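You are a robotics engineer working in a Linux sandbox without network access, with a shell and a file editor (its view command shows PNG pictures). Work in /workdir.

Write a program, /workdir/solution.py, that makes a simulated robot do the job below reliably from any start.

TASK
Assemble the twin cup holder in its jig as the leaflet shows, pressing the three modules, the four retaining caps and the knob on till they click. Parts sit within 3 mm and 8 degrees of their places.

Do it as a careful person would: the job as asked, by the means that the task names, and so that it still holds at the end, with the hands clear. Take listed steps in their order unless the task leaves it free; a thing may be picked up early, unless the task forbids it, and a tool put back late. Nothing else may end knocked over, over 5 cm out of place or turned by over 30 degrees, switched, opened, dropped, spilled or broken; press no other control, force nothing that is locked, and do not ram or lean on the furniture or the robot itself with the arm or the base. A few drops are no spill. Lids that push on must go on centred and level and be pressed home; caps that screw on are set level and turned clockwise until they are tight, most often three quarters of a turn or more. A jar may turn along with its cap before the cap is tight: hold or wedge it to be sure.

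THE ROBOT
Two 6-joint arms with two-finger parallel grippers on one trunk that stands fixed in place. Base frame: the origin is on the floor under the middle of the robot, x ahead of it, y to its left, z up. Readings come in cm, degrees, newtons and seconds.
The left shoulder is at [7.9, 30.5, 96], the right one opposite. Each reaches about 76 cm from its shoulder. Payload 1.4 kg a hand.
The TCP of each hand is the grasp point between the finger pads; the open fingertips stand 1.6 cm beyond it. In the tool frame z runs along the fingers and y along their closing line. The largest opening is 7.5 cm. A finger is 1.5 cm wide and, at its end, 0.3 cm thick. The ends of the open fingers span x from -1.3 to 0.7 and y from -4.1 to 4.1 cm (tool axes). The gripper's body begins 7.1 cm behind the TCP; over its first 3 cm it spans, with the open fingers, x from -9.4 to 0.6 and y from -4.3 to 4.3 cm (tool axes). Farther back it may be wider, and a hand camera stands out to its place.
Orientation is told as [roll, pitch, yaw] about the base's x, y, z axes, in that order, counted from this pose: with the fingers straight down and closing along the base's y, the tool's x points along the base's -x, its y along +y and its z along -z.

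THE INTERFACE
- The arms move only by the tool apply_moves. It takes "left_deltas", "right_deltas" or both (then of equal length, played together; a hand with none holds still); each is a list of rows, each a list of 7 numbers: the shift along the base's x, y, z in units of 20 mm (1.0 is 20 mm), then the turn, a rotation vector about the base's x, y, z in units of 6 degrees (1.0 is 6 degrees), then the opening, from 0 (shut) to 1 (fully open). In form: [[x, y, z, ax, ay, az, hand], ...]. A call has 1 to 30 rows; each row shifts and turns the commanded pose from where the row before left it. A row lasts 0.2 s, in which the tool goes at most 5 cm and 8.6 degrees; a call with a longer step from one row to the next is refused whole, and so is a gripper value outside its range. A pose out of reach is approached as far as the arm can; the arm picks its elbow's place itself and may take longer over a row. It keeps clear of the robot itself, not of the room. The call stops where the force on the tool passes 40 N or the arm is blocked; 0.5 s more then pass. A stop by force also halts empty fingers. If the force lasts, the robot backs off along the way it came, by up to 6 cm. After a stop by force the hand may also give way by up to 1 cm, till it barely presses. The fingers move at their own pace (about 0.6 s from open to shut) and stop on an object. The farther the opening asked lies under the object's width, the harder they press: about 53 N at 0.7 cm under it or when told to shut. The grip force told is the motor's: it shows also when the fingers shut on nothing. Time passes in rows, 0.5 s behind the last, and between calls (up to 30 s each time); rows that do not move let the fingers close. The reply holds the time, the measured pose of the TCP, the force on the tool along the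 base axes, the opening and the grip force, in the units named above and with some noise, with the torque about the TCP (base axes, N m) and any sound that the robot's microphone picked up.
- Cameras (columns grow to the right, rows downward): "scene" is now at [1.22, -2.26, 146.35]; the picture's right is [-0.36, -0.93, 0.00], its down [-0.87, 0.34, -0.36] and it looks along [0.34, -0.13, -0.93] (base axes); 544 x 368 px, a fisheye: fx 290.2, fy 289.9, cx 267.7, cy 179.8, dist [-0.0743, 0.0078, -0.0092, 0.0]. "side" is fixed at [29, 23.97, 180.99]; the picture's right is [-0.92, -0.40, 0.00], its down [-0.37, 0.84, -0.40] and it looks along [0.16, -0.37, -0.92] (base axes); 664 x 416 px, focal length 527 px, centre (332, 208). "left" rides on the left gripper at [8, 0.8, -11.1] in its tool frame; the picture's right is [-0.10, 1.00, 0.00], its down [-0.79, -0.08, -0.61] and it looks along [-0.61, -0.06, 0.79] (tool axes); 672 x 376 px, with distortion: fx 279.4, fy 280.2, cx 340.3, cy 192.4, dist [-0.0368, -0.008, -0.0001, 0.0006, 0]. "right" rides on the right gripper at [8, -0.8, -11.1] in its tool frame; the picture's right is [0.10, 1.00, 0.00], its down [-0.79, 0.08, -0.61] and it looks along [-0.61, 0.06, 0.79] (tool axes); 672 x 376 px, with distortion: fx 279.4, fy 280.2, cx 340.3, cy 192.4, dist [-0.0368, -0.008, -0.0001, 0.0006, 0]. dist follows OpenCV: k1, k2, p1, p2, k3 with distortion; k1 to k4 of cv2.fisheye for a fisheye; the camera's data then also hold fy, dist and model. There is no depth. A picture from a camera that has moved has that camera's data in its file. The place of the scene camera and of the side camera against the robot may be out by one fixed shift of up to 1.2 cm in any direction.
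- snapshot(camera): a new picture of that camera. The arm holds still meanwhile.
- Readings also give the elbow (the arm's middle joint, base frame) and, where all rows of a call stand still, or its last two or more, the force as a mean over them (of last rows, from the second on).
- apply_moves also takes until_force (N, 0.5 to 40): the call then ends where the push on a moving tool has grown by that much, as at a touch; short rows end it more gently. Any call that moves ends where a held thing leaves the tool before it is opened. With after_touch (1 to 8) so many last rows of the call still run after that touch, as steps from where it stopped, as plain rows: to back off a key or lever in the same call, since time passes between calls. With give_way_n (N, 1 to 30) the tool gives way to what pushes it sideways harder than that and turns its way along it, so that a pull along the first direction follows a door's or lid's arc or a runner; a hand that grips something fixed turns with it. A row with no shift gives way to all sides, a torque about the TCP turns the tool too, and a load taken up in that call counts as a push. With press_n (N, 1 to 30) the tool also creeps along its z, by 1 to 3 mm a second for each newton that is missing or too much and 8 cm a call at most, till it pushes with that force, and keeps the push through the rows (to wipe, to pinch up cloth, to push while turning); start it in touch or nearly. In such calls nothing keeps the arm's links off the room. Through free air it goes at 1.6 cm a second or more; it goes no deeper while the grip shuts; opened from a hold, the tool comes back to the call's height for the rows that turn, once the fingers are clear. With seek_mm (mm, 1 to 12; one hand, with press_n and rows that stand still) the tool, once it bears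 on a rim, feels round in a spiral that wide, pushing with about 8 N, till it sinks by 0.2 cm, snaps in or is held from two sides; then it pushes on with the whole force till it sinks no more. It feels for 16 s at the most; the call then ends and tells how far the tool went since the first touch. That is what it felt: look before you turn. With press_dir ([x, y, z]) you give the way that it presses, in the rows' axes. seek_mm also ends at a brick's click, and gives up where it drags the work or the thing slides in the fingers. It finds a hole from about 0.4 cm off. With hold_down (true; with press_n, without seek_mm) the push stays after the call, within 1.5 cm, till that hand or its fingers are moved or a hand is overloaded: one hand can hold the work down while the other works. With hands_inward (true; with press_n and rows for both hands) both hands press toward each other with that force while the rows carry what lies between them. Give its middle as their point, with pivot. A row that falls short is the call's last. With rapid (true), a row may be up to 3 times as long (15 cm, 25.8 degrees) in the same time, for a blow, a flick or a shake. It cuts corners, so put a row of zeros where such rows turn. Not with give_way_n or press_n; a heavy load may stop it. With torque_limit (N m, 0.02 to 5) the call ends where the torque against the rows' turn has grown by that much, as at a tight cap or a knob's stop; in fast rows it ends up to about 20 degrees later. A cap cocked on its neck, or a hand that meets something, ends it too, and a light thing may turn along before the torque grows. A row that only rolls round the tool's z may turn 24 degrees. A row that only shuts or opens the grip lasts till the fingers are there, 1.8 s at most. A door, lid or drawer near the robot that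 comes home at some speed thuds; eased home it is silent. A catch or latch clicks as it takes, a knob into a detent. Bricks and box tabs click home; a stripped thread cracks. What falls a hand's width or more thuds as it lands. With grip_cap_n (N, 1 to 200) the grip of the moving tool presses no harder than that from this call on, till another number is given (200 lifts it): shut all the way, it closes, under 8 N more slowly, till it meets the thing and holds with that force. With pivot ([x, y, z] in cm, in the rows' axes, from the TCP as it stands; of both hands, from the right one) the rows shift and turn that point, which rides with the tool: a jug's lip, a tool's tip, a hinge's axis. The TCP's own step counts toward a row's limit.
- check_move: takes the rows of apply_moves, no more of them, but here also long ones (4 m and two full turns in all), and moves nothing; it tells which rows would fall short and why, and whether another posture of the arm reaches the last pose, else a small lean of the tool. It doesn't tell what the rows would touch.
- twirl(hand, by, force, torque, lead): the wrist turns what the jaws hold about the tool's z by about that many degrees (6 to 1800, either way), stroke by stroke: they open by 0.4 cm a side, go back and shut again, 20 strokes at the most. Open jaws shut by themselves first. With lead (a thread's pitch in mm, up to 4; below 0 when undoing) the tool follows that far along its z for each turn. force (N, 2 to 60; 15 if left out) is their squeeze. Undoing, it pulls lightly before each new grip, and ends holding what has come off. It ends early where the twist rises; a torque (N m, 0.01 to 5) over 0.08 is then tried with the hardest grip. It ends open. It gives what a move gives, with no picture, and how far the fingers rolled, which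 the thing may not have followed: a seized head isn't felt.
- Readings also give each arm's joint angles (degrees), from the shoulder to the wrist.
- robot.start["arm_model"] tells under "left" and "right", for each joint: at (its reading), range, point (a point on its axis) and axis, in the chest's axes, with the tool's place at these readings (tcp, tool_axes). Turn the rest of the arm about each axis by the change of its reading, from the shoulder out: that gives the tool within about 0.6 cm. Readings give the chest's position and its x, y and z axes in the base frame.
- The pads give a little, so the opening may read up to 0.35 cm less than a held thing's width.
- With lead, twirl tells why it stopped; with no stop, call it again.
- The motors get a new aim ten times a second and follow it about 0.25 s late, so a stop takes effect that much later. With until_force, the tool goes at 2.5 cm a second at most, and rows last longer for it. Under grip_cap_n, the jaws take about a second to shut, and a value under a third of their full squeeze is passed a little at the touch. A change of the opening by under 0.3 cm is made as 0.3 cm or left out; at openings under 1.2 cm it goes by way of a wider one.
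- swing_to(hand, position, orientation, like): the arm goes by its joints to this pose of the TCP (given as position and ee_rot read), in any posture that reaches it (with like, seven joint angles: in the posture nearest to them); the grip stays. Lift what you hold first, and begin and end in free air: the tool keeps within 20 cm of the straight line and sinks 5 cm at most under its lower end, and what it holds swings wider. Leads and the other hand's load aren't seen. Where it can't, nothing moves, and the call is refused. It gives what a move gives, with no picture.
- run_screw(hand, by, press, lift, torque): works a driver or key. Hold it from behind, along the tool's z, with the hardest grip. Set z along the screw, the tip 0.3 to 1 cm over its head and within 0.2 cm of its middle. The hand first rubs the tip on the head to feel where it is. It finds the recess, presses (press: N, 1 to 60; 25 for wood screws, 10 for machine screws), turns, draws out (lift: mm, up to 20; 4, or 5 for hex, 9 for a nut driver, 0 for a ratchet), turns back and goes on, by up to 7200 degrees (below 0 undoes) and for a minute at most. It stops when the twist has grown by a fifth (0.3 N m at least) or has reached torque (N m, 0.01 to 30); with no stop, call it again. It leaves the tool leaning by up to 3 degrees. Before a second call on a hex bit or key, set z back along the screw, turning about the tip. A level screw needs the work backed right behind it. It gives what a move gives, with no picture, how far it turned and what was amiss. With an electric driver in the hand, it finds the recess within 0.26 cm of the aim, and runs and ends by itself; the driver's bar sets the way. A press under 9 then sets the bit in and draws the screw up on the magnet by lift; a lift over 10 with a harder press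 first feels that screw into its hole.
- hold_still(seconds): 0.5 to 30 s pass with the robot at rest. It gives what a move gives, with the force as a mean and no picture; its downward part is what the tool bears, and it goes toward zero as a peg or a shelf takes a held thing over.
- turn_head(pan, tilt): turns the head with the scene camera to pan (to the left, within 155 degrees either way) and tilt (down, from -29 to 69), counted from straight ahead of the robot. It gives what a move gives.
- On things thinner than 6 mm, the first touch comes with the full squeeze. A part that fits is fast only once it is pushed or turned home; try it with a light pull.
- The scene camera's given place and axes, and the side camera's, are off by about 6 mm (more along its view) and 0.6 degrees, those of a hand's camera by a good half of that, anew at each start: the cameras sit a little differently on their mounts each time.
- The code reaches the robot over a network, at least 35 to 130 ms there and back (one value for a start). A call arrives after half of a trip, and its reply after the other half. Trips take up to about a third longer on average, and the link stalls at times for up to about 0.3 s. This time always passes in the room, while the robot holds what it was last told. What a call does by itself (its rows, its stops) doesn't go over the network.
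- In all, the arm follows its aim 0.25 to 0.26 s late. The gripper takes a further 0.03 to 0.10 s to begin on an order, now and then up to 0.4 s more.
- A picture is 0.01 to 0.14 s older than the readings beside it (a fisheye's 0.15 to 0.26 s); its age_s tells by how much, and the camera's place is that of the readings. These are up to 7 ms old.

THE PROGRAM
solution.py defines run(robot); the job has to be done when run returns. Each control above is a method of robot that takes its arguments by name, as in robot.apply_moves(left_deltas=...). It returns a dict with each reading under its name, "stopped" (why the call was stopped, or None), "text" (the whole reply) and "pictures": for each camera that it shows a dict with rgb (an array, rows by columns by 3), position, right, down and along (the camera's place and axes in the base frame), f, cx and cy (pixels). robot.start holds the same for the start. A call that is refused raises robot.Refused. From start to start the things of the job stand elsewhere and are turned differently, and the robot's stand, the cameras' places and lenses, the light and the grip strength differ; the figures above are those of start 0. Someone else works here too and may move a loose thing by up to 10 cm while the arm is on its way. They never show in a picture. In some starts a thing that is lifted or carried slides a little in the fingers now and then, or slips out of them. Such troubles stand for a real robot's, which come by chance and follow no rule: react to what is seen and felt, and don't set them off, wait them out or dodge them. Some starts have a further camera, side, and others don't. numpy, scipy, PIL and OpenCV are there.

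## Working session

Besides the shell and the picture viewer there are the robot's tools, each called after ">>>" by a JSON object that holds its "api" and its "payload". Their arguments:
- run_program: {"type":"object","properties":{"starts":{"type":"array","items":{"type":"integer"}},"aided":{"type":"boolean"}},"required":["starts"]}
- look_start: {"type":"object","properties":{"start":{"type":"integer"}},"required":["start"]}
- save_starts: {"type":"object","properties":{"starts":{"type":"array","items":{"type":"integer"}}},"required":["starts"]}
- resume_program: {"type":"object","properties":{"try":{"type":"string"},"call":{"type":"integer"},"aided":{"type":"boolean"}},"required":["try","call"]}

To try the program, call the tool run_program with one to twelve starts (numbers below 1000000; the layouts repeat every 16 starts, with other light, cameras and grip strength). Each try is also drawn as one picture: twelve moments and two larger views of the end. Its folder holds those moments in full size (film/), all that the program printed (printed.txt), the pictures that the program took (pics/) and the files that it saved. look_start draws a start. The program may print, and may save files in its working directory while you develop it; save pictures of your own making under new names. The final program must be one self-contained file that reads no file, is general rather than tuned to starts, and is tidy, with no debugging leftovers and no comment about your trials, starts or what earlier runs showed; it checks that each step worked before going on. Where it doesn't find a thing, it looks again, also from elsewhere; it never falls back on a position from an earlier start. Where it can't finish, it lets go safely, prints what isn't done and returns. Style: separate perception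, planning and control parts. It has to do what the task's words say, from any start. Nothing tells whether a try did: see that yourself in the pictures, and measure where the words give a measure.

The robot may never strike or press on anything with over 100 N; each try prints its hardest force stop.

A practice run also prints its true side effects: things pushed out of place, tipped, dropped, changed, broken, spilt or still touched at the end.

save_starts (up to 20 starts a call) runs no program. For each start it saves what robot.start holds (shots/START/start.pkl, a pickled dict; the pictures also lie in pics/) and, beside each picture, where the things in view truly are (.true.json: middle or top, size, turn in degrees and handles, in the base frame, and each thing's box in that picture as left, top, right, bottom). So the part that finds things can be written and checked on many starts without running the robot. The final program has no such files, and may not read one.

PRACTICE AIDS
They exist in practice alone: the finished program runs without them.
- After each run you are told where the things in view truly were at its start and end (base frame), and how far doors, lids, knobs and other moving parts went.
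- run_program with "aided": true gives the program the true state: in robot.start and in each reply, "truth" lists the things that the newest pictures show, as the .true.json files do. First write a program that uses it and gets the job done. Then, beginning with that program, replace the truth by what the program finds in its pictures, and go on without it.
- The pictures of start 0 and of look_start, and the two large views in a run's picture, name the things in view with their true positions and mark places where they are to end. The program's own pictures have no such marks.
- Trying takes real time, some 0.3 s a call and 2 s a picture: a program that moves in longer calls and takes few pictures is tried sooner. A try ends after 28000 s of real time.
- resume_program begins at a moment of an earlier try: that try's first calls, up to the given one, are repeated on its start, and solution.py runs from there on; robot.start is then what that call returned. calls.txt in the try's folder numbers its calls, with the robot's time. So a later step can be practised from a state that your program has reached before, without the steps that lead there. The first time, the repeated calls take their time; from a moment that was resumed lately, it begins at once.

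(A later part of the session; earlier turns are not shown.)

```bash
cd /workdir/dev; cat src/40* src/45* src/47*
```

```text
# ======================================================================================
# Perception: pictures and edge fitting
# ======================================================================================

class Picture:
    """One camera picture with its lens model and the camera's pose in the base frame."""

    def __init__(self, data, where=None):
        self.rgb = np.ascontiguousarray(data["rgb"])
        self.size = np.array(self.rgb.shape[1::-1])
        self.focal = np.array([data["f"], data.get("fy", data["f"])])
        self.middle = np.array([data["cx"], data["cy"]])
        self.lens, self.dist = data.get("model"), data.get("dist")
        told = pose(np.array([data["right"], data["down"], data["along"]]).T, data["position"])
        self.pose = told if where is None else where
        self.tone = self.rgb.astype(np.float32)
        self.covered = np.zeros(self.rgb.shape[:2], np.uint8)

    def _distort(self, flat):
        x, y = flat[..., 0], flat[..., 1]
        r2 = x * x + y * y
        if self.lens == "fisheye":
            r = np.sqrt(r2) + 1e-9
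            t = np.arctan(r)
            return flat * (t * (1 + sum(k * t ** (2 * i + 2) for i, k in enumerate(self.dist))) / r)[..., None]
        if self.lens == "radial":
            k1, k2, p1, p2, k3 = self.dist
            q = np.minimum(r2, 3.5)
            scale = 1 + q * (k1 + q * (k2 + q * k3))
            return np.stack([x * scale + 2 * p1 * x * y + p2 * (r2 + 2 * x * x),
                             y * scale + p1 * (r2 + 2 * y * y) + 2 * p2 * x * y], -1)
        return flat

    def project(self, points):
        local = (points - self.pose[:3, 3]) @ self.pose[:3, :3]
        return self._distort(local[..., :2] / np.maximum(local[..., 2:], 1e-2)) * self.focal + self.middle

    def rays(self, pixels):
        """Directions in the base frame along which the pixels look."""
        wanted = (np.asarray(pixels, float) - self.middle) / self.focal
        flat = wanted.copy()
        for _ in range(30):
            flat += wanted - self._distort(flat)
        return unit(np.concatenate([flat, np.ones_like(flat[..., :1])], -1) @ self.pose[:3, :3].T)

    def at_height(self, pixels, height):
        rays, eye = self.rays(pixels), self.pose[:3, 3]
        return eye + rays * (height - eye[2]) / np.minimum(rays[..., 2:], -1e-3)

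    def shows(self, pixels, border=3):
        """Which pixels lie in the picture and off the robot's own hand."""
        inside = ((pixels > border) & (pixels < self.size - 1 - border)).all(-1)
        index = np.clip(pixels + 0.5, 0, self.size - 1).astype(int)
        return inside & (self.covered[index[..., 1], index[..., 0]] == 0)

    def sample(self, image, pixels, method=cv2.INTER_LINEAR):
        grid = pixels.astype(np.float32).reshape(len(pixels), -1, 2)
        values = cv2.remap(image, grid[..., 0], grid[..., 1], method, borderMode=cv2.BORDER_REPLICATE)
        return values.reshape(pixels.shape[:-1] + image.shape[2:])

    def normals(self, points, tangents):
        """Pixels of edge points, and the unit normals of the edges in the picture."""
        pixels = self.project(points)
        along = unit(self.project(points + 0.01 * tangents) - pixels)
        return pixels, along[..., ::-1] * (1, -1)

    def slopes(self, points, normals):
        """Pixels that each point moves along its normal for each cm along the base axes."""
        pixels = self.project(points)
        return np.stack([((self.project(points + 0.01 * axis) - pixels) * normals).sum(1) / 0.01
                         for axis in np.eye(3)], 1)

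    def cover_hand(self, tool, opening):
        """Marks the pixels that the camera's own gripper hides."""
        body = np.array(list(itertools.product((0.8, -9.0), (-4.5, 4.5), (-6.7, -10.0))))
        for corners in (*on_both_fingers(FINGER_POINT, opening), *on_both_fingers(FINGER_ROOT, opening), body):
            outline = cv2.convexHull(np.int32(np.clip(self.project(carry(tool, corners)), -2000, 2000)))
            cv2.fillConvexPoly(self.covered, outline, 1)
        self.covered = cv2.dilate(self.covered, np.ones((5, 5), np.uint8))

    def shadow_of(self, bodies):
        """The pixels that the (shape, pose) pairs fill, holes and all."""
        filled = np.zeros_like(self.covered)
        for shape, where in bodies:
            for prism in shape.prisms:
                corners = carry(where, prism.vertices())
                ahead = corners[(corners - self.pose[:3, 3]) @ self.pose[:3, 2] > 1]
                if len(ahead):
                    cv2.fillConvexPoly(filled, cv2.convexHull(np.int32(np.clip(self.project(ahead), -2000, 2000))), 1)
        return filled > 0

    def edge_strength(self, pixels, normals, reach):
        """Offsets along the normals, how fast tone and colour change there, and the brightness there."""
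        offsets = np.arange(-reach - 1, reach + 1.01, 0.5)
        line = pixels[:, None] + offsets[:, None] * normals[:, None]
        along = (normals[:, ::-1] * (1, -1))[:, None]
        profile = sum(self.sample(self.tone, line + k * along, cv2.INTER_CUBIC) for k in (-1, 0, 1)) / 3
        slope = (profile[:, 4:] - profile[:, :-4]) / 2
        grey = slope.mean(2)
        change = np.sqrt(grey ** 2 + 2 * ((slope - grey[..., None]) ** 2).mean(2))
        return offsets[2:-2], change, profile[:, 2:-2].mean(2) + 70

    def find_edges(self, pixels, normals, reach):
        """For each point the offset of the likeliest edge along its normal, and that edge's strength.

        An edge counts by how much it stands out of the shading beside it, so that soft shadows count little.
        """
        offsets, change, level = self.edge_strength(pixels, normals, reach + 2)
        shading = cv2.erode(change, np.ones((1, 11), np.uint8))
        offsets, change, level, shading = offsets[4:-4], change[:, 4:-4], level[:, 4:-4], shading[:, 4:-4]
        peaks = np.zeros_like(change)
        inner = change[:, 1:-1]
        peaks[:, 1:-1] = ((change - shading) / level)[:, 1:-1] * ((inner > change[:, :-2]) & (inner >= change[:, 2:]))
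        best = (np.sqrt(peaks) * np.exp(-(offsets / reach) ** 2)).argmax(1).clip(1, len(offsets) - 2)
        row = np.arange(len(pixels))
        before, peak, after = (change[row, best + k] for k in (-1, 0, 1))
        fine = 0.25 * (before - after) / np.minimum(before - 2 * peak + after, -1e-9)
        return offsets[best] + np.clip(fine, -0.5, 0.5), peaks[row, best]


@dataclass
class Fit:
    pose: np.ndarray
    support: float = 0.0        # share of the edges in view that the picture bears out
    count: int = 0              # edge points in view
    information: np.ndarray = None


EDGE_FLOOR = 0.0145


def edges_in_view(picture, shape, where, others=()):
    """Indices of the shape's edge points that neither it nor the other (shape, pose) pairs hide."""
    eye = picture.pose[:3, 3]
    index = shape.seen_edges(carry(inverse(where), eye))
    index = index[picture.shows(picture.project(carry(where, shape.points[index])))]
    for other, there in others:
        into = inverse(there)
        index = index[~other.hides(carry(into @ where, shape.points[index]), carry(into, eye))]
    return index


def spread(shifts, turns, axes=None):
    """Information matrix of a pose known to these deviations, along the given axes."""
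    root = np.diag(1 / np.r_[np.broadcast_to(shifts, 3), np.broadcast_to(turns, 3)])
    if axes is not None:
        root = root @ np.kron(np.eye(2), axes.T)
    return root.T @ root


def robust_step(slopes, offsets, trust, reach, prior, strayed):
    """The step that best explains the offsets that agree with each other, and its information matrix."""
    step = np.zeros(6)
    for width in (1.0, 0.5, 0.3, 0.2, 0.2):
        weights = trust / (1 + ((offsets - slopes @ step) / (width * reach)) ** 2)
        information = slopes.T @ (slopes * weights[:, None])
        step = np.linalg.solve(information + prior, slopes.T @ (weights * offsets) - prior @ strayed)
    return step, information


def fit_edges(picture, shape, start, prior, others=(), reaches=(6, 4, 3, 2, 2), expected=None):
    """Pose at which the shape's edges best match the picture; prior holds it to the expected pose."""
    expected = start if expected is None else expected
    now, index = start, ()
    for count, reach in enumerate(reaches):
        if count in (0, 2):
            index = edges_in_view(picture, shape, now, others)
        if len(index) < 8:
            return Fit(start)
        points = carry(now, shape.points[index])
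        pixels, normals = picture.normals(points, shape.tangents[index] @ now[:3, :3].T)
        offsets, strength = picture.find_edges(pixels, normals, reach)
        by_point = picture.slopes(points, normals)
        slopes = np.c_[by_point, np.cross(points - now[:3, 3], by_point) * DEG]
        trust = np.clip(strength / EDGE_FLOOR - 0.6, 0, 2) / 2 / (0.5 + 0.1 * reach) ** 2
        step, information = robust_step(slopes, offsets, trust, reach, prior, gap(now, expected))
        now = nudge(now, step)
    borne_out = (np.abs(offsets - slopes @ step) < 0.7) & (strength > EDGE_FLOOR)
    return Fit(now, borne_out.mean(), len(index), information)


# ======================================================================================
# Perception: searching for outlines
# ======================================================================================

def edge_field(grey, valid, full=0.04, sharp=False, blur=1.25):
    """Each pixel's edge as a vector at twice its angle, of length one at full contrast.

    If only sharp edges are wanted, an edge counts by how much it stands out of the shading about it.
    """
    tone = cv2.GaussianBlur(np.log(grey + 25), (0, 0), blur)
    across, down = (cv2.Sobel(tone, -1, *order) * (blur / 8) for order in ((1, 0), (0, 1)))
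    size = np.hypot(across, down) + 1e-6
    own = size - sharp * cv2.morphologyEx(size, cv2.MORPH_OPEN, cv2.getStructuringElement(cv2.MORPH_ELLIPSE, (7, 7)))
    scale = valid * own ** 2 / (own ** 2 + full ** 2) / size ** 2
    return (across ** 2 - down ** 2) * scale, 2 * across * down * scale


class PlanView:
    """A picture as seen from straight above on a level plane, and the edges in it."""

    def __init__(self, picture, low, high, height, cell, **edge_options):
        self.cell = cell
        xs, ys = (np.arange(a, b, cell) for a, b in zip(low, high))
        self.points = np.stack(np.broadcast_arrays(xs[None], ys[:, None], height), -1)
        self.pixels = picture.project(self.points)
        self.valid = picture.shows(self.pixels, 1).astype(np.float32)
        self.field = edge_field(picture.sample(picture.tone, self.pixels).mean(2), self.valid, **edge_options)

    def match(self, points, tangents):
        """How well the edges bear out an outline whose origin lies at each cell, from -1 to 1."""
        half = int(np.abs(points[:, :2]).max() / self.cell) + 2
        cells = np.rint(points[:, :2] / self.cell).astype(int) + half
        angle = 2 * np.arctan2(tangents[:, 0], -tangents[:, 1])
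        sums = []
        for image, weights in zip((*self.field, self.valid), (np.cos(angle), np.sin(angle), 1.0)):
            kernel = np.zeros((2 * half + 1,) * 2, np.float32)
            np.add.at(kernel, (cells[:, 1], cells[:, 0]), weights)
            sums.append(cv2.filter2D(image, -1, kernel, borderType=cv2.BORDER_CONSTANT))
        return (sums[0] + sums[1]) / np.maximum(sums[2], 0.6 * len(points))

    def peaks(self, score, floor, apart, most):
        """The cells of the highest separate peaks."""
        size = 2 * int(apart / self.cell) + 1
        rows, columns = np.nonzero((score == cv2.dilate(score, np.ones((size, size), np.uint8))) & (score > floor))
        order = np.argsort(-score[rows, columns])[:most]
        return list(zip(rows[order], columns[order]))


def search_outline(picture, shape, low, high, levels, yaws, cell, most=3):
    """The likeliest level poses of a shape, by the rims of its top face, with that face at one of the levels."""
    top = shape.prisms[0].high
    rim = (np.abs(shape.points[:, 2] - top) < 1e-3)
    found = []
    for level in levels:
        view = PlanView(picture, low, high, level, cell)
        for yaw in yaws:
            turned = rot(2, yaw)
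            score = view.match(shape.points[rim] @ turned.T, shape.tangents[rim] @ turned.T)
            found += [(score[k], pose(turned, view.points[k] - top * Z_AXIS)) for k in view.peaks(score, 0, 3, 1)]
    found.sort(key=lambda item: -item[0])
    return found[:most]


def fit_housing(picture, expected, doubt, hiders=()):
    """The housing's pose in a picture whose camera is known to about doubt (cm, at the housing)."""
    prior = spread(2 * doubt + 0.2, 3 * doubt + 0.5)
    best = fit_edges(picture, HOUSING, expected, prior, hiders) if doubt < 0.6 else Fit(expected)
    if best.support < 0.6:
        reach = 14 + 2 * doubt
        levels = expected[2, 3] + np.array([0, -0.8, 0.8]) * doubt
        yaws = heading(expected) + np.linspace(-3, 3, 5) * min(doubt, 3)
        for _, start in search_outline(picture, HOUSING, expected[:2, 3] - reach, expected[:2, 3] + reach,
                                       levels, yaws, 0.25):
            fit = fit_edges(picture, HOUSING, start, prior, hiders, (10, 8, 6, 4, 3, 2, 2))
            if norm(gap(fit.pose, expected)[:3]) < 2 + 4 * doubt:
                best = max(best, fit, key=lambda f: f.support)
    return best


def discover_housing(picture):
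    """The housing's fit in a picture, wherever it stands before the robot, or None.

    The bezel has the same outline, but its size in the picture shows that it lies lower.
    """
    starts = []
    for _, start in search_outline(picture, HOUSING, (25, -55), (80, 40), HOUSING_TOP + np.array([-2, 0, 2]),
                                   np.arange(-118, -61, 4), 0.3, 20):
        if all(norm(start[:2, 3] - other[:2, 3]) > 5 for other in starts):
            starts.append(start)
    reaches = (10, 8, 6, 4, 3, 2, 2) if picture.pose[2, 3] < 125 else (3, 2, 2, 2)
    fits = [fit_edges(picture, HOUSING, start, spread(3, 5), (), reaches) for start in starts[:3]]
    return max((fit for fit in fits if fit.support > 0.8 and fit.count > 200 and abs(fit.pose[2, 3] - HOUSING_TOP) < 2.8),
               key=lambda fit: fit.support, default=None)


def agreed_housing(fits):
    """The housing's pose from its fits by camera; those that don't ride on a hand are placed best."""
    best = max(fits.values(), key=lambda fit: fit.support).pose
    rows = np.array([(*fit.pose[:2, 3], heading(fit.pose), 1 if camera in HANDS else 4) for camera, fit in fits.items()
                     if norm(fit.pose[:2, 3] - best[:2, 3]) < 8])
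    x, y, yaw = np.average(rows[:, :3], 0, rows[:, 3])
    return pose(rot(2, yaw), (x, y, HOUSING_TOP))


def fit_camera_mount(picture, mount, opening):
    """The camera's pose in the tool frame, from the outlines of the dark fingers against what lies behind."""
< truncated lines 288-372 >
...and the colour there."""
        points = carry(poses, shape.skin)
        toward = self.eye - points
        depth = -toward @ self.picture.pose[:3, 2]
        facing = np.maximum((shape.skin_normals @ np.swapaxes(poses[..., :3, :3], -1, -2) * toward).sum(-1), 0)
        area = facing * (shape.prisms[0].spacing * self.picture.focal[0]) ** 2 / np.maximum(depth, 1) ** 3
        pixels = self.picture.project(points)
        index = np.clip(pixels + 0.5, 0, self.picture.size - 1).astype(int)
        return pixels, area * self.picture.shows(pixels, 1), self.colours[index[..., 1], index[..., 0]]

    @staticmethod
    def _agreement(shape, area, seen):
        """The share of the main colour's area that shows it, and a bonus or malus for the other colours."""
        main = shape.prisms[0].colour
        shares = []
        for colour in dict.fromkeys(p.colour for p in shape.prisms):
            own = area * (shape.colours == colour)
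            right = seen == COLOURS.index(colour) if colour in (main, "blue", "dark") else seen != COLOURS.index(main)
            if colour == main == "plain":
                right = seen <= 1
            shares.append(((own * right).sum(-1) / np.maximum(own.sum(-1), 1e-6), own.sum(-1) / (area.sum(-1) + 1e-6)))
        return shares[0][0], sum((share - 0.7) * np.minimum(12 * part, 0.5) for share, part in shares[1:])

    def _in_the_way(self, shape, where):
        return [(other, there) for other, there in self.hiders
                if segment_gap(there[:3, 3], self.eye, where[:3, 3]) < other.radius + shape.radius + 1]

    def _bare_skin(self, shape, where):
        """As _skin_in_view for one pose, but without what the body itself or others hide."""
        pixels, area, seen = self._skin_in_view(shape, where)
        for other, there in [(shape, where), *self._in_the_way(shape, where)]:
            facing, into = np.flatnonzero(area > 0), inverse(there)
            area[facing[other.hides(carry(into @ where, shape.skin[facing]), carry(into, self.eye))]] = 0
        return pixels, area, seen

    def sees(self, kind, where):
        """Whether most of a part at that pose would be in view."""
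        shape = kind.shape
        if not self.picture.shows(self.picture.project(carry(where, shape.centre)), 0) and not kind.flat:
            return False
        in_view = edges_in_view(self.picture, shape, where, self._in_the_way(shape, where))
        return len(in_view) > 0.6 * len(shape.seen_edges(carry(inverse(where), self.eye)))

    def judge(self, kind, start, prior, reach=0.3, expected=None):
        """Fits the part from a pose that is off by about reach, and scores it by its edges and colours (0 to 1)."""
        shape = kind.shape
        distance = norm(carry(start, shape.centre) - self.eye)
        first = np.clip(reach * self.picture.focal[0] / distance, 3, 12)
        reaches = (*np.rint(np.geomspace(first, 2, 3 + int(first > 5) + int(first > 8))), 2)
        fit = fit_edges(self.picture, shape, start, prior, self._in_the_way(shape, start), reaches, expected)
        share, bonus = self._agreement(shape, *self._bare_skin(shape, fit.pose)[1:])
        in_view = min(1.0, fit.count / (0.6 * len(shape.seen_edges(carry(inverse(fit.pose), self.eye))) + 1))
        if kind.stud:
            share *= 0.6 + 0.4 * self.end_agrees(kind, fit.pose)
        return Sighting(kind, fit, (fit.support * share + 0.5 * bonus) * in_view, distance)

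    def mark(self, kind, where):
        """How many pixels speak for a two-faced part lying that way round, less those against.

        That is told by the bezel's window, by a shaft that stands out, or by a patch that is bluer than the body.
        """
        picture, shape = self.picture, kind.shape
        x, y, z = np.abs(shape.points.T)
        telling = (x < 1.5) & (y < 5.4) & (z > 0.7) if kind.flat else z > shape.prisms[0].high + 0.1
        if telling.any():
            index = edges_in_view(picture, shape, where, self._in_the_way(shape, where))
            index = index[telling[index]]
            if not len(index):
                return 0.0
            pixels, normals = picture.normals(carry(where, shape.points[index]), shape.tangents[index] @ where[:3, :3].T)
            offsets, strength = picture.find_edges(pixels, normals, 2)
            return 2 * (((np.abs(offsets) < 1.2) & (strength > EDGE_FLOOR)) - 0.5).sum()
        pixels, area, _ = self._bare_skin(shape, where)
        tone = picture.sample(picture.tone, pixels) + 10
        blueness = (tone[:, 2] - tone[:, 0]) / tone.sum(1)
        body, patch = area * (shape.colours == kind.colour), area * (shape.colours != kind.colour)
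        excess = patch @ blueness / (patch.sum() + 1e-6) - body @ blueness / (body.sum() + 1e-6)
        return patch.sum() * np.clip(excess / 0.015 - 1, -0.4, 1.5)

    def end_agrees(self, kind, where):
        """How well the end of a small round part that faces the camera looks as it should: blank, or with a hole."""
        picture, radius = self.picture, kind.shape.vertices[:, 0].max()
        toward = unit(self.eye - where[:3, 3])
        facing = where[:3, 2] @ toward
        if abs(facing) < 0.3:
            return 0.5
        middle = carry(where, (0, 0, kind.height * (facing > 0)))
        across = unit(np.cross(where[:3, 2], toward))
        pixels, normals = picture.normals(middle + np.outer(np.linspace(-0.4, 0.4, 5) * radius, across), across)
        reach = 0.6 * radius * abs(facing) * picture.focal[0] / norm(self.eye - middle)
        blank = (picture.find_edges(pixels, normals, max(round(reach - 0.5), 1))[1] < 2 * EDGE_FLOOR).mean()
        return blank if facing > 0 else 1 - blank

    def aligned(self, kind, where, reach):
        """How well a part's edges meet those in the picture when it is shifted within reach, and its best pose."""
        picture, shape = self.picture, kind.shape
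        index, middle = shape.seen_edges(carry(inverse(where), self.eye)), carry(where, shape.centre)
        pixels, normals = picture.normals(carry(where, shape.points[index]), shape.tangents[index] @ where[:3, :3].T)
        offsets = np.stack(np.meshgrid(*[np.arange(-reach, reach + 0.01, 0.1)] * 2, [0.0]), -1).reshape(-1, 3)
        moved = pixels + (picture.project(middle + offsets) - picture.project(middle))[:, None]
        columns, rows = np.clip(moved + 0.5, 0, picture.size - 1).astype(int).T
        angles = 2 * np.arctan2(normals[:, 1], normals[:, 0])
        scores = (np.cos(angles) @ self.edges[0][rows, columns] + np.sin(angles) @ self.edges[1][rows, columns])
        return scores.max() / len(index), shift(*offsets[scores.argmax()]) @ where

    def nearby(self, kind, where):
        """The best fit of a part that lies about so, on no known surface."""
        starts, prior = (where, self.aligned(kind, where, 1.0)[1]), spread((0.6, 0.6, 0.2), 5)
        return max((self.judge(kind, start, prior, 0.35) for start in starts), key=lambda s: s.fit.support)

    def on_table(self, kind, starts, doubt=0.25, reach=0.4):
        """The best fit among poses on the table, with its margin over those that lie another way."""
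        prior = spread((1, 1, doubt), (0.7, 0.7, 12))
        found = [self.judge(kind, start, prior, reach) for start in starts]
        found.sort(key=lambda s: -s.score)
        best = found[0]
        if kind.two_faced:
            both = [best, self.judge(kind, other_way(kind, best.fit.pose), prior, 0.1)]
            lead = self.mark(kind, both[0].fit.pose) - self.mark(kind, both[1].fit.pose)
            both[int(lead < 0)].score, both[int(lead < 0)].margin = max(s.score for s in both), abs(lead) / 50
            return both[int(lead < 0)]
        unlike = [s for s in found if turn_between(kind, s.fit.pose, best.fit.pose) > 25]
        best.margin = best.score - unlike[0].score if unlike else 1.0
        return best

    def _poses_for_blob(self, kind, pixels, rests, most=6):
        """The poses on the table at which the part best covers a blob of its colour."""
        shape, centre, poses = kind.shape, pixels.mean(0), []
        main = shape.colours == kind.colour
        for rest in rests:
            height = carry(kind.rests[rest], shape.centre)[2]
            place = self.picture.at_height(centre, height)
            stack = kind.lying(rest, kind.yaws(rest, 15.0), place)
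            shown, area, _ = self._skin_in_view(shape, stack)
            middles = (shown * (area * main)[..., None]).sum(1) / ((area * main).sum(1, keepdims=True) + 1e-6)
            stack[:, :3, 3] += place - self.picture.at_height(middles, height)
            poses.append(stack)
        poses = np.concatenate(poses)
        _, area, seen = self._skin_in_view(shape, poses)
        share, bonus = self._agreement(shape, area, seen)
        size = (area * main).sum(1)
        scores = share * size / np.maximum(size + len(pixels) - share * size, size) + 0.5 * bonus
        ranked = poses[np.argsort(-scores)[:(scores > 0.35).sum()]]
        if kind.colour == "dark":       # its shadow is a part of the blob
            ranked = [where for _, where in sorted((self.aligned(kind, p, 1.2) for p in ranked), key=lambda o: -o[0])]
        chosen = []
        for where in ranked:
            if len(chosen) < most and all(turn_between(kind, where, other) > 25 for other in chosen):
                chosen.append(where)
        return chosen

    def _by_colour(self, kind, low, high, rests):
        mask = self.colours == COLOURS.index(kind.colour)
        if kind.colour == "dark":
            mask = (self.brightness < 0.38) | (self.colours == COLOURS.index("blue"))
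            mask &= ~self.picture.shadow_of(self.hiders)
        mask &= self.picture.covered == 0
        _, labels, stats, centres = cv2.connectedComponentsWithStats(
            cv2.morphologyEx(mask.astype(np.uint8), cv2.MORPH_OPEN, np.ones((2, 2), np.uint8), anchor=(0, 0)))
        places = self.picture.at_height(centres, TABLE_Z + 1.2)
        depth = (places - self.eye) @ self.picture.pose[:3, 2]
        usual = len(kind.shape.skin) / 4 * (kind.shape.prisms[0].spacing * self.picture.focal[0]) ** 2
        sizes = stats[:, cv2.CC_STAT_AREA] / (usual * norm(places - self.eye, axis=1) / depth ** 3)
        for k in np.flatnonzero((places[:, :2] > low).all(1) & (places[:, :2] < high).all(1)
                                & (sizes > 0.25) & (sizes < 3.5)):
            pixels = np.argwhere(labels == k)[:, ::-1].astype(float)
            pieces = [pixels]
            if sizes[k] > 1.2 and len(kind.places) > 1:
                along = (pixels - pixels.mean(0)) @ np.linalg.svd(pixels - pixels.mean(0), False)[2][0]
                pieces += [pixels[along < 0], pixels[along >= 0]]
            yield from filter(None, (self._poses_for_blob(kind, piece, rests) for piece in pieces))

    def _by_outline(self, kind, low, high, rests):
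        shape = kind.shape
        top = shape.prisms[0].high
        rim = np.abs(shape.points[:, 2] - top) < 1e-3
        margin = shape.radius + 0.5
        cell = shape.radius ** 0.45 * np.clip(norm(np.r_[(low + high) / 2, TABLE_Z] - self.eye) / 300, 0.06, 0.12)
        faint = {"full": 0.006, "sharp": True} if kind.colour == "plain" else {}
        view = PlanView(self.picture, low - margin, high + margin, TABLE_Z + top, cell, **faint)
        yaws = np.arange(0, 180, 15 if shape.radius < 6 else 5) if kind.folds else [0]
        scores = np.array([view.match(shape.points[rim] @ rot(2, yaw).T, shape.tangents[rim] @ rot(2, yaw).T)
                           for yaw in yaws])
        inside = ((view.points[..., :2] > low) & (view.points[..., :2] < high)).all(-1)
        floor, apart = (0.3, 0.6) if shape.radius < 2 else (0.2, 3)
        for cell in view.peaks(scores.max(0) * inside, floor, apart, 2 * len(kind.places) + 3):
            # The rim that matched may be the upper or the lower one.
            yaw, level = yaws[scores[:, cell[0], cell[1]].argmax()], TABLE_Z + shape.prisms[0].bevel
            places = [view.points[cell], self.picture.at_height(view.pixels[cell], level)]
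            yield [kind.lying(0, yaw, place) for place in places] + [
                kind.lying(rest, turned, np.mean(places, 0)) for rest in rests[1:] for turned in kind.yaws(rest, 30)]

    def shows(self, kind, place, reach):
        """Whether the picture shows a place on the table, with enough of the kind's colour within reach of it."""
        pixels = self.picture.project(np.c_[np.vstack([circle(r, place[:2], 10) for r in np.arange(0.3, reach, 0.4)]),
                                            np.full(36 * len(np.arange(0.3, reach, 0.4)), TABLE_Z + 0.8)])
        columns, rows = pixels[self.picture.shows(pixels)].astype(int).T
        return (self.colours[rows, columns] == COLOURS.index(kind.colour)).sum() > kind.shape.radius ** 2

    def find(self, kind, place, reach, tumbled=False):
        """Sightings of a kind on the table, within reach of a place; tumbled ones may lie any way."""
        low, high = place[:2] - reach, place[:2] + reach
        rests = range(len(kind.rests) if tumbled else 1 + kind.module)
        if kind.colour == "plain" or kind.flat:
            candidates = self._by_outline(kind, low, high, rests) if self.shows(kind, place, 1.2 * reach + 2) else []
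        else:
            candidates = self._by_colour(kind, low, high, rests)
        found = []
        for sighting in sorted((self.on_table(kind, starts) for starts in candidates), key=lambda s: -s.score):
            if sighting.score > 0.3 and all(norm(sighting.middle - s.middle) > 1.3 for s in found):
                found.append(sighting)
        return found


def segment_gap(point, start, end):
    along = np.clip((point - start) @ (end - start) / ((end - start) @ (end - start)), 0, 1)
    return norm(start + along * (end - start) - point)


def settled(kind, where, level=TABLE_Z):
    """The pose in which a part that nearly rests on a level surface truly does."""
    if kind.folds or abs(where[2, 2]) > 0.7:
        down = where[:3, np.abs(where[2, :3]).argmax()]
    else:
        down = unit(np.cross(where[:3, 2], np.cross(where[:3, 2], Z_AXIS)))
    swing = np.cross(down * -np.sign(down[2]), -Z_AXIS)
    axes = turn(unit(swing) * np.arcsin(norm(swing)) / DEG) @ where[:3, :3]
    upright = pose(axes, carry(where, kind.shape.centre) - axes @ kind.shape.centre)
    return lifted(upright, level - carry(upright, kind.shape.vertices)[:, 2].min())


def other_way(kind, where):
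    """The pose in which the body of a two-faced part fills the same space the other way round."""
    if kind.flat:
        return where @ pose(rot(2, 180))
    axis = int(abs(where[2, 1]) > abs(where[2, 0]))
    return where @ shift(z=kind.shape.prisms[0].high) @ pose(rot(axis, 180))


def turn_between(kind, a, b):
    """The angle between two poses of a part, its symmetry allowed for."""
    traces = np.einsum("sij,ij->s", a[:3, :3] @ kind.symmetries[:, :3, :3], b[:3, :3])
    return np.arccos(np.clip((traces.max() - 1) / 2, -1, 1)) / DEG
```

```bash
cd /workdir/dev; cat src/50* src/55* src/57* src/58*
```

```text
# ======================================================================================
# Perception: where the hand truly is
# ======================================================================================

class Calibration:
    """How one arm's true joints and camera differ from its readings, learned from known things in view.

    The values are a shift of the arm's base, a step of the camera on its mount, and for each joint
    an offset, the play toward its last motion, the sag under load and the play toward that load.
    """

    USUAL = np.r_[np.zeros(15), -0.18, -0.07, -0.03, -0.02, -0.08, -0.05, 0, 0.09, 0, 0.35, 0.2, 0, 0, 0, 0, 0.02, 0.05, 0]
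    DOUBT = np.r_[3, 3, 0.2, np.full(6, np.inf), 2, 1.5, 1.5, 4, 3, 3, np.full(6, 0.05),
                  0.01, 0.04, 0.1, 0.2, 0.2, 0.2, 0.01, 0.01, 0.01, 0.05, 0.05, 0.05]
    SCATTER = np.diag([0.04, 0.04, 0.04, 0.12, 0.12, 0.12]) ** 2

    def __init__(self, hand, mount):
        self.hand, self.mount = hand, mount.pose
        self.values, self.views = self.USUAL.copy(), []
        self.local = np.eye(4)      # a last correction, good near the posture of the latest view
        unsure = np.linalg.inv(mount.information + spread(0.3, 0.25)) + np.linalg.inv(spread(0.05, 0.1))
        self.prior = np.diag(self.DOUBT ** -2.0)
        self.prior[3:9, 3:9] = np.linalg.inv(unsure)

    def _traits(self, q, trend):
        load = weight_torques(self.hand, q)
        return np.stack([np.ones_like(load), trend + 0 * load, load, np.tanh(load / 0.05)], -2)

    def _tool(self, values, q, traits):
        return shift(*values[:3]) @ forward(self.hand, q + (values[9:].reshape(4, 6) * traits).sum(-2))

    def tool(self, q, trend):
        """The tool's true pose at these readings, the joints having last moved with that trend."""
        return self.local @ self._tool(self.values, q, self._traits(q, trend))

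    def camera(self):
        """The camera's true pose in the tool frame."""
        return nudge(self.mount, self.values[3:9])

    def rough_readings(self, tool):
        return backward(self.hand, shift(*-self.values[:3]) @ tool) - self.values[9:15]

    def rough_tools(self, q):
        return shift(*self.values[:3]) @ forward(self.hand, q + self.values[9:15])

    def readings(self, tool, trend=0.0):
        """The joint readings at which the tool truly has that pose, or comes nearest to it."""
        true = backward(self.hand, shift(*-self.values[:3]) @ inverse(self.local) @ tool, least_bend=10.0)
        return true - (self.values[9:].reshape(4, 6) * self._traits(true - self.values[9:15], trend)).sum(-2)

    def learn(self, q, trend, picture, fit, truth, unsure=0.0):
        """Takes in that a thing fitted in the picture truly has a pose (known but for the covariance unsure)."""
        camera = truth @ inverse(fit.pose) @ picture.pose
        to_camera = lever(camera[:3, 3] - truth[:3, 3])
        variance = np.linalg.inv(fit.information + spread(50, 100)) + unsure
        weight = np.linalg.cholesky(np.linalg.inv(to_camera @ variance @ to_camera.T + self.SCATTER)).T
        self.views.append((q, self._traits(q, trend), camera, weight))
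        self.views = self.views[:15] + self.views[15:][-60:]
        qs, traits, cameras, weights = (np.array(column) for column in zip(*self.views))

        def misfit(values):
            errors = gap(self._tool(values, qs, traits) @ nudge(self.mount, values[3:9]), cameras)
            return (weights @ errors[..., None])[..., 0]

        errors = misfit(self.values)
        slopes = np.stack([misfit(self.values + step) - errors for step in np.eye(len(self.values)) * 0.01], -1) * 100
        trust = np.ones(len(qs))
        for _ in range(4):
            weighted = (slopes * trust[:, None, None]).reshape(-1, len(self.values))
            step = -np.linalg.solve(weighted.T @ slopes.reshape(weighted.shape) + self.prior,
                                    weighted.T @ errors.ravel() + self.prior @ (self.values - self.USUAL))
            trust = 1 / (1 + ((errors + slopes @ step) ** 2).sum(1) / 25)
        self.values, self.local = self.values + step, np.eye(4)
        seen = self.tool(q, trend) @ self.camera() @ inverse(camera) @ truth
        known = np.linalg.inv(variance)
        left = np.linalg.solve(known + spread(0.2, 0.2), known @ gap(seen, truth))
        self.local = truth @ inverse(nudge(truth, left))


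# ======================================================================================
# Perception: what is known of the job
# ======================================================================================

@dataclass(eq=False)
class Part:
    kind: Kind
    pose: np.ndarray
    certainty: float = 0.0  # how sure it is which way round it lies, from 0 to 1
    place: int = None       # the index of its place in the housing, once it is there

    @property
    def middle(self):
        return carry(self.pose, self.kind.shape.centre)

    @property
    def aloft(self):
        """Whether it lies on or in the housing rather than on the table."""
        return carry(self.pose, self.kind.shape.vertices)[:, 2].min() > TABLE_Z + 0.6


class World:
    """The housing's pose and the parts found so far."""

    def __init__(self, housing):
        self.housing, self.parts = housing, []
        self.failures = []      # (hand, tool pose) pairs from which something went wrong

    def bodies(self, without=None):
        return [(HOUSING, self.housing)] + [(p.kind.shape, p.pose) for p in self.parts if p is not without]

    def fitted(self, without=None):
        """The parts in the housing that may hide some of its top face."""
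        return [(p.kind.shape, p.pose) for p in self.parts
                if p.place is not None and p is not without and p.kind.name != "mat"]

    def fixed(self):
        return [(HOUSING, self.housing), *self.fitted()]

    def cover(self, without=None):
        """The bezel, once it is fitted."""
        return next((p for p in self.parts if p.kind.name == "bezel" and p.place is not None and p is not without), None)

    def top_level(self):
        return self.cover().pose[2, 3] + self.cover().kind.height if self.cover() else HOUSING_TOP

    def loose(self, kind=None):
        return [p for p in self.parts if p.place is None and kind in (None, p.kind)]

    def room(self, points):
        """How far points lie within this job's stretch of the bench, as seen from above."""
        x, y, _ = carry(inverse(self.housing), points).T
        outside = [np.max([x0 - x, x - x1, y0 - y, y - y1], 0) for x0, x1, y0, y1, _ in FURNITURE]
        return np.min([y - BENCH_FRONT, BENCH_BACK - y, *outside], 0)

    def missing(self, kind):
        return len(kind.places) - sum(part.kind is kind for part in self.parts)

    def free_places(self, kind):
        taken = {p.place for p in self.parts if p.kind is kind}
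        return [k for k in range(len(kind.places)) if k not in taken]


# ======================================================================================
# Perception: looking with a hand's camera
# ======================================================================================

@dataclass
class Hold:
    """A part in a hand, and its pose in the tool frame."""
    arm: "Arm"
    part: Part
    pose: np.ndarray
    width: float

    @property
    def now(self):
        return self.arm.tool @ self.pose

    @property
    def firm(self):
        return not self.arm.grip and self.arm.width > 0.5 * self.width


def most_like(kind, found, expected):
    """Of the poses that are alike for the part, the one nearest to the expected pose."""
    if not kind.folds:
        swing = np.cross(expected[:3, 2], found[:3, 2])
        return pose(turn(unit(swing) * np.arctan2(norm(swing), expected[:3, 2] @ found[:3, 2]) / DEG)
                    @ expected[:3, :3], found[:3, 3]) if expected[:3, 2] @ found[:3, 2] > -0.9 else found
    alike = found @ kind.symmetries
    return alike[np.einsum("sij,ij->s", alike[:, :3, :3], expected[:3, :3]).argmax()]


class Watcher:
    """Keeps the world, the holds and the calibrations in step with what the hands' cameras show."""

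    def __init__(self, world):
        self.world = world

    def anchor(self, arm, picture, hiders=(), without=None, doubt=0.3):
        """Places the arm and its picture against the housing, or against the bezel once that covers it."""
        world = self.world
        cover = world.cover(without)
        hiders = list(hiders) + [body for body in world.fitted(without) if body[0] is not KINDS["bezel"].shape]
        shape, truth = (cover.kind.shape, cover.pose) if cover else (HOUSING, world.housing)
        if len(edges_in_view(picture, shape, truth)) < 150 or unit(picture.pose[:3, 3] - truth[:3, 3])[2] < 0.15:
            return False
        if cover:
            starts = truth, Finder(picture).aligned(cover.kind, truth, 1.0)[1]
            fit = max((fit_edges(picture, shape, start, spread(0.6, 1.0), hiders) for start in starts),
                      key=lambda f: f.support)
        else:
            fit = fit_housing(picture, truth, doubt, hiders)
        log('  anchor', dump('anchor', picture, ('bezel' if cover else 'H', fit.pose)), fit.support, fit.count, gap(fit.pose, truth))  #dbg
        glimpse = fit.count > 50 and fit.support > 0.75 and norm(gap(fit.pose, truth)[:3]) < 0.5
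        if not glimpse and (fit.support < (0.45 if cover else 0.65) or fit.count < 100):
            return False
        arm.calibration.learn(arm.q, arm.trend, picture, fit, truth)
        arm.place(picture)
        return True

    @staticmethod
    def in_hand(hold, picture, loose=1.0, hiders=()):
        """Refines a hold, and tells whether the picture shows the part in it."""
        tool, kind, finder = hold.arm.tool, hold.part.kind, Finder(picture, hiders)
        pinch = carry(tool, PAD)
        ray, about_pinch = unit(pinch - picture.pose[:3, 3]), lever(pinch - hold.now[:3, 3])

        def fit(step, shifts, turns, depth):
            """One view tells little of the depth, so that is held close to what it was."""
            prior = spread(shifts, turns, tool[:3, :3]) + np.outer(*[np.r_[ray, 0, 0, 0] / depth] * 2)
            start = shift(*pinch) @ nudge(np.eye(4), step) @ shift(*-pinch) @ hold.now
            return finder.judge(kind, start, about_pinch.T @ prior @ about_pinch, 0.35).fit

        turns = np.array((2, 3, 2) if kind.flat else (0.15, 0.15, 0.15))
        best = fit(np.zeros(6), np.array([0.15, 0.03, 0.15]) * loose, turns * loose, 0.02)
        if best.support < (0.6 if kind.name == "bezel" else 0.7) and (kind.flat or loose > 1):
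            y = tool[:3, 1]
            if kind.flat:
                x, sways = unit(np.cross(y, hold.now[:3, 2])), np.arange(-1, 1.1, 0.2) * 20 if loose > 1 else (-4, 0, 4)
                steps = [np.r_[0, 0, 0, sway * x + pitch * y] for sway in sways for pitch in (-7, 0, 7)]
            else:
                steps = [np.r_[slide * np.cross(ray, y), 0, 0, 0] for slide in (-0.9, -0.45, 0.45, 0.9)]
            slipped = max((fit(step, (0.3, 0.03, 0.3), 1.5 * turns, 0.02 + 0.2 * kind.flat) for step in steps),
                          key=lambda f: f.support * min(f.count, best.count + 20))
            log('  slipped', best.support, slipped.support)  #dbg
            best = slipped if slipped.support > max(best.support + 0.15, 0.5) else best
        found = inverse(tool) @ most_like(kind, best.pose, hold.now)
        log('  held', dump('held', picture, (kind.name, best.pose)), best.support, best.count, gap(found, hold.pose))  #dbg
        shown = best.support > (0.45 if kind.flat else 0.35)
        if shown:
            hold.pose = found
        return shown

    def over_housing(self, hold, loose=0.5, doubt=0.3):
        """Looks at the housing and the held part together, and tells of each whether it shows."""
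        picture = hold.arm.look()
        anchored = self.anchor(hold.arm, picture, [(hold.part.kind.shape, hold.now)], hold.part, doubt)
        return anchored, self.in_hand(hold, picture, loose, [(HOUSING, self.world.housing)])

    def resting(self, hold, level):
        """Settles how far from the camera a held part is, while it rests on a surface of that level."""
        if self.over_housing(hold)[0]:
            ray = unit(hold.now[:3, 3] - carry(hold.arm.tool, hold.arm.calibration.camera()[:3, 3]))
            along = (level - hold.now[2, 3]) / min(ray[2], -0.25)
            log('  resting', along, ray[2])  #dbg
            if abs(along) < 1.2:
                hold.pose = inverse(hold.arm.tool) @ shift(*ray * along) @ hold.now

    @staticmethod
    def _believe(part, sighting, picture):
        """Takes in a sighting of a loose part. A two-faced part is turned round only on the stronger evidence."""
        kind, where = part.kind, sighting.on_table(picture.pose[:3, 3])
        if kind.two_faced:
            axis = 1 if kind.flat else 2
            opposed = where[:3, axis] @ part.pose[:3, axis] < -0.5
            lead = part.certainty + sighting.margin * (-1 if opposed else 1)
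            where = other_way(kind, where) if opposed and lead > 0 else where
            part.certainty = min(abs(lead), 1.0)
        part.pose = settled(kind, most_like(kind, where, part.pose))

    @staticmethod
    def _ground(arm, picture, sighting):
        """Corrects the arm's height by a part that is seen to rest on the table."""
        before, doubt = picture.pose, np.r_[sighting.depth_doubt(picture.pose[:3, 3]), 0, 0, 0]
        unsure = np.diag([3, 3, 0.03, 20, 20, 20]) ** 2 + np.outer(doubt, doubt)
        arm.calibration.learn(arm.q, arm.trend, picture, sighting.fit, settled(sighting.kind, sighting.fit.pose), unsure)
        arm.place(picture)
        sighting.fit.pose = picture.pose @ inverse(before) @ sighting.fit.pose

    def locate(self, arm, part):
        """Finds a loose part anew near where it should lie, and its neighbours with it."""
        world, kind, picture = self.world, part.kind, arm.look()
        anchored = self.anchor(arm, picture, [(p.kind.shape, p.pose) for p in world.loose()])
        finder, others = Finder(picture, world.bodies(part)), [p for p in world.parts if p is not part]
        if part.aloft:
            sighting = finder.nearby(kind, part.pose)
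            log('  locate aloft', kind.name, dump('locate', picture, (kind.name, sighting.fit.pose)), sighting.fit.support, gap(sighting.fit.pose, part.pose))  #dbg
            part.pose = most_like(kind, sighting.fit.pose, part.pose)
            return sighting.fit.support > 0.5
        found = [finder.on_table(kind, [part.pose, finder.aligned(kind, part.pose, 1.5)[1]]),
                 *finder.find(kind, part.middle, 3.0)]
        if max(s.score for s in found) < 0.7:
            found += finder.find(kind, part.middle, 4.0, tumbled=True)
        best = max((s for s in found if not any(overlap(kind, s.fit.pose, p) for p in others)),
                   key=lambda s: s.score, default=None)
        if best: log('  locate', kind.name, dump('locate', picture, (kind.name, best.fit.pose)), 'A' * anchored, best.score, best.margin, part.certainty, gap(most_like(kind, best.fit.pose, part.pose), part.pose))  #dbg
        if best is None or best.score < 0.5:
            return False
        if not anchored:
            self._ground(arm, picture, best)
        drift = shift(*best.middle - part.middle)
        self._believe(part, best, picture)
        for other in world.loose():
            if other is not part and not other.aloft and norm(other.middle - part.middle) < 9 + other.kind.shape.radius:
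                finder.hiders = world.bodies(other)
                sighting = finder.on_table(other.kind, [other.pose, drift @ other.pose], reach=0.6)
                if sighting.score > 0.65 and norm(sighting.middle - other.middle) < 2:
                    self._believe(other, sighting, picture)
        return True

    def in_place(self, arm, part, place):
        """The sighting of a part in the housing, and its step from its place."""
        picture, kind = arm.look(), part.kind
        self.anchor(arm, picture, [(kind.shape, part.pose)], part)
        goal = most_like(kind, self.world.housing @ kind.places[place], part.pose)
        finder = Finder(picture, [(HOUSING, self.world.housing), *self.world.fitted(part)])
        prior = spread((0.15, 0.15, 0.5), (2, 2, 3)) if kind.flat else spread((0.04, 0.04, 0.5), 1.0)
        best = max((finder.judge(kind, lifted(goal, height), prior, 0.2)
                    for height in np.arange(0, min(kind.entry, 1.7) + 0.1, 0.4)), key=lambda s: s.fit.support)
        step = gap(most_like(kind, best.fit.pose, goal), goal)
        log('  placed', dump('placed', picture, (kind.name, best.fit.pose)), best.score, best.fit.support, best.fit.count, step)  #dbg
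        return best, step


# ======================================================================================
# Perception: the survey of the bench
# ======================================================================================

def overlap(kind, where, part):
    """Whether a part of that kind, at that pose, would lie within a known part or be that part itself."""
    if kind is part.kind and norm(carry(where, kind.shape.centre) - part.middle) < 2.0:
        return True
    points = carry(inverse(part.pose) @ where, kind.shape.skin - 0.1 * kind.shape.skin_normals)
    return (part.kind.shape.distance(points) < 0.15).mean() > 0.2


class Survey:
    """Finds loose parts in several pictures, each taken of one spot of the bench."""

    REACH = 11.5

    def __init__(self, world):
        self.world, self.views = world, []

    def add(self, picture, spot):
        self.views.append((Finder(picture, self.world.fixed()), spot))

    def _merit(self, sighting):
        """How well the best placed pictures bear out a sighting."""
        kind, scores = sighting.kind, [sighting.score]
        near = sorted((finder for finder, _ in self.views), key=lambda finder: norm(finder.eye - sighting.middle))
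        for finder in near:
            if len(scores) < 4 and finder.sees(kind, sighting.fit.pose):
                scores.append(finder.judge(kind, sighting.fit.pose, spread((1, 1, 0.2), (0.5, 0.5, 5)), 0.8).score)
        return np.mean(sorted(scores)[-3:]) * (0.85 + 0.05 * min(len(scores), 3))

    def candidates(self, kind, tumbled=False):
        """The separate sightings of a kind that other pictures bear out, the best first."""
        sightings = [s for finder, spot in self.views for s in finder.find(kind, spot, self.REACH, tumbled)
                     if self.world.room(s.middle) > -0.3]
        sightings.sort(key=lambda s: s.distance / 150 - s.score - 0.2 * min(s.margin, 0.3))
        separate = []
        for sighting in sightings:
            if all(norm(sighting.middle - s.middle) > 1.0 + 0.5 * kind.shape.radius for s in separate):
                separate.append(sighting)
        for sighting in separate:
            sighting.score = self._merit(sighting)
        return sorted(separate, key=lambda s: -s.score)

    def complete(self, kind, tumbled=False, floor=0.4):
        """Adds the missing parts of a kind to the world, as far as the pictures show them."""
        world = self.world
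        if world.missing(kind):
            for sighting in self.candidates(kind, tumbled):
                log('  cand', kind.name, sighting.score, sighting.margin, carry(inverse(world.housing), sighting.middle), any(overlap(kind, sighting.fit.pose, part) for part in world.parts))  #dbg
                if world.missing(kind) and sighting.score > floor and not any(
                        overlap(kind, sighting.fit.pose, part) for part in world.parts):
                    world.parts.append(Part(kind, settled(kind, sighting.fit.pose), min(sighting.margin, 0.3)))
        return not world.missing(kind)
```

```bash
cd /workdir/dev; sed -n 100,129p src/45*; sed -n 1,62p src/47*
```

```text
                     if norm(fit.pose[:2, 3] - best[:2, 3]) < 8])
    x, y, yaw = np.average(rows[:, :3], 0, rows[:, 3])
    return pose(rot(2, yaw), (x, y, HOUSING_TOP))


def fit_camera_mount(picture, mount, opening):
    """The camera's pose in the tool frame, from the outlines of the dark fingers against what lies behind."""
    pieces = [(a + (b - a) * t, unit(b - a), outward) for line, outward in ((FINGER_FRONT, 1), (FINGER_BACK, -1))
              for a, b in zip(line, line[1:]) for t in (0.125, 0.375, 0.625, 0.875)]
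    points, tangents, outward = (np.array(column) for column in zip(*pieces))
    points = on_both_fingers(points, opening).reshape(-1, 3)
    tangents, outward = on_both_fingers(tangents, 0).reshape(-1, 3), np.r_[outward, -outward]
    prior, now, grey = spread(0.3, 0.25), mount, picture.tone.mean(2)
    for reach in (16, 10, 6, 3, 2, 2):
        picture.pose = now
        pixels, normals = picture.normals(points, tangents)
        normals *= np.sign(((picture.project(points + 0.01 * outward[:, None] * Y_AXIS) - pixels) * normals)
                           .sum(1, keepdims=True))
        offsets = np.arange(-reach - 1, reach + 1.01, 0.25)
        profile = picture.sample(grey, pixels[:, None] + offsets[:, None] * normals[:, None], cv2.INTER_CUBIC)
        rise, offsets = profile[:, 8:] - profile[:, :-8], offsets[4:-4]
        best = (rise * np.exp(-0.5 * (offsets / reach) ** 2)).argmax(1)
        by_point = -picture.slopes(points, normals)
        slopes = np.c_[by_point, np.cross(points - now[:3, 3], by_point) * DEG]
        trust = (rise.max(1) > 12) / 0.5 ** 2
        step, information = robust_step(slopes, offsets[best], trust, reach, prior, gap(now, mount))
        now = nudge(now, step)
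    return Fit(now, np.mean((np.abs(offsets[best] - slopes @ step) < 0.7) & (trust > 0)), len(points), information)


# ======================================================================================
# Perception: finding the parts
# ======================================================================================

# For each colour its span of hues, its least saturation and its least chroma.
HUES = {"orange": (5, 36, 0.33, 20), "yellow": (40, 68, 0.33, 16), "green": (100, 170, 0.22, 8),
        "blue": (190, 240, 0.33, 22)}
COLOURS = ["plain", "dark", *HUES]


def colour_map(picture):
    """Each pixel's index in COLOURS and its brightness, both judged against the light table."""
    tone = cv2.GaussianBlur(picture.tone, (0, 0), 0.7)
    few = tone[::4, ::4].reshape(-1, 3)
    grey = few.mean(1)
    white = np.median(few[(np.ptp(few, axis=1) < 0.35 * grey) & (grey >= np.median(grey))], 0)
    hue, saturation, value = cv2.split(cv2.cvtColor(tone * (white.mean() / white), cv2.COLOR_RGB2HSV))
    around = cv2.morphologyEx(cv2.resize(value, None, fx=0.25, fy=0.25, interpolation=cv2.INTER_AREA),
                              cv2.MORPH_CLOSE, np.ones((25, 25), np.uint8))
    brightness = value / np.maximum(cv2.resize(around, value.shape[::-1]), 0.8 * white.mean())
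    colours = (brightness < 0.52).astype(np.uint8)
    for name, (low, high, vivid, chroma) in HUES.items():
        colours[(saturation > vivid) & (saturation * value > chroma) & (hue > low) & (hue < high)] = COLOURS.index(name)
    return colours, brightness


@dataclass(eq=False)
class Sighting:
    kind: Kind
    fit: Fit
    score: float
    distance: float
    margin: float = 1.0     # by how much it beats the best unlike pose

    @property
    def middle(self):
        return carry(self.fit.pose, self.kind.shape.centre)

    def depth_doubt(self, eye):
        """The likely error of its place, as a vector along the line of sight: its size tells little of its distance."""
        return unit(self.middle - eye) * self.distance ** 2 / (650 * self.kind.shape.radius)

    def on_table(self, eye):
        """Its pose at rest on the table, brought there along the line of sight as far as that is in doubt."""
        doubt, drop = self.depth_doubt(eye), settled(self.kind, self.fit.pose)[2, 3] - self.fit.pose[2, 3]
        return settled(self.kind, shift(*doubt * doubt[2] * drop / (doubt[2] ** 2 + 0.05 ** 2)) @ self.fit.pose)


class Finder:
    """Finds parts in one picture. Hiders are (shape, pose) pairs that may stand in the way."""

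    def __init__(self, picture, hiders=()):
        self.picture, self.hiders = picture, list(hiders)
        self.colours, self.brightness = colour_map(picture)
        self.edges = edge_field(picture.tone.mean(2), picture.covered == 0, 0.015, True)

    @property
    def eye(self):
        return self.picture.pose[:3, 3]

    def _skin_in_view(self, shape, poses):
        """For a stack of poses: the pixels of the skin points, the area each shows, and the colour there."""
```

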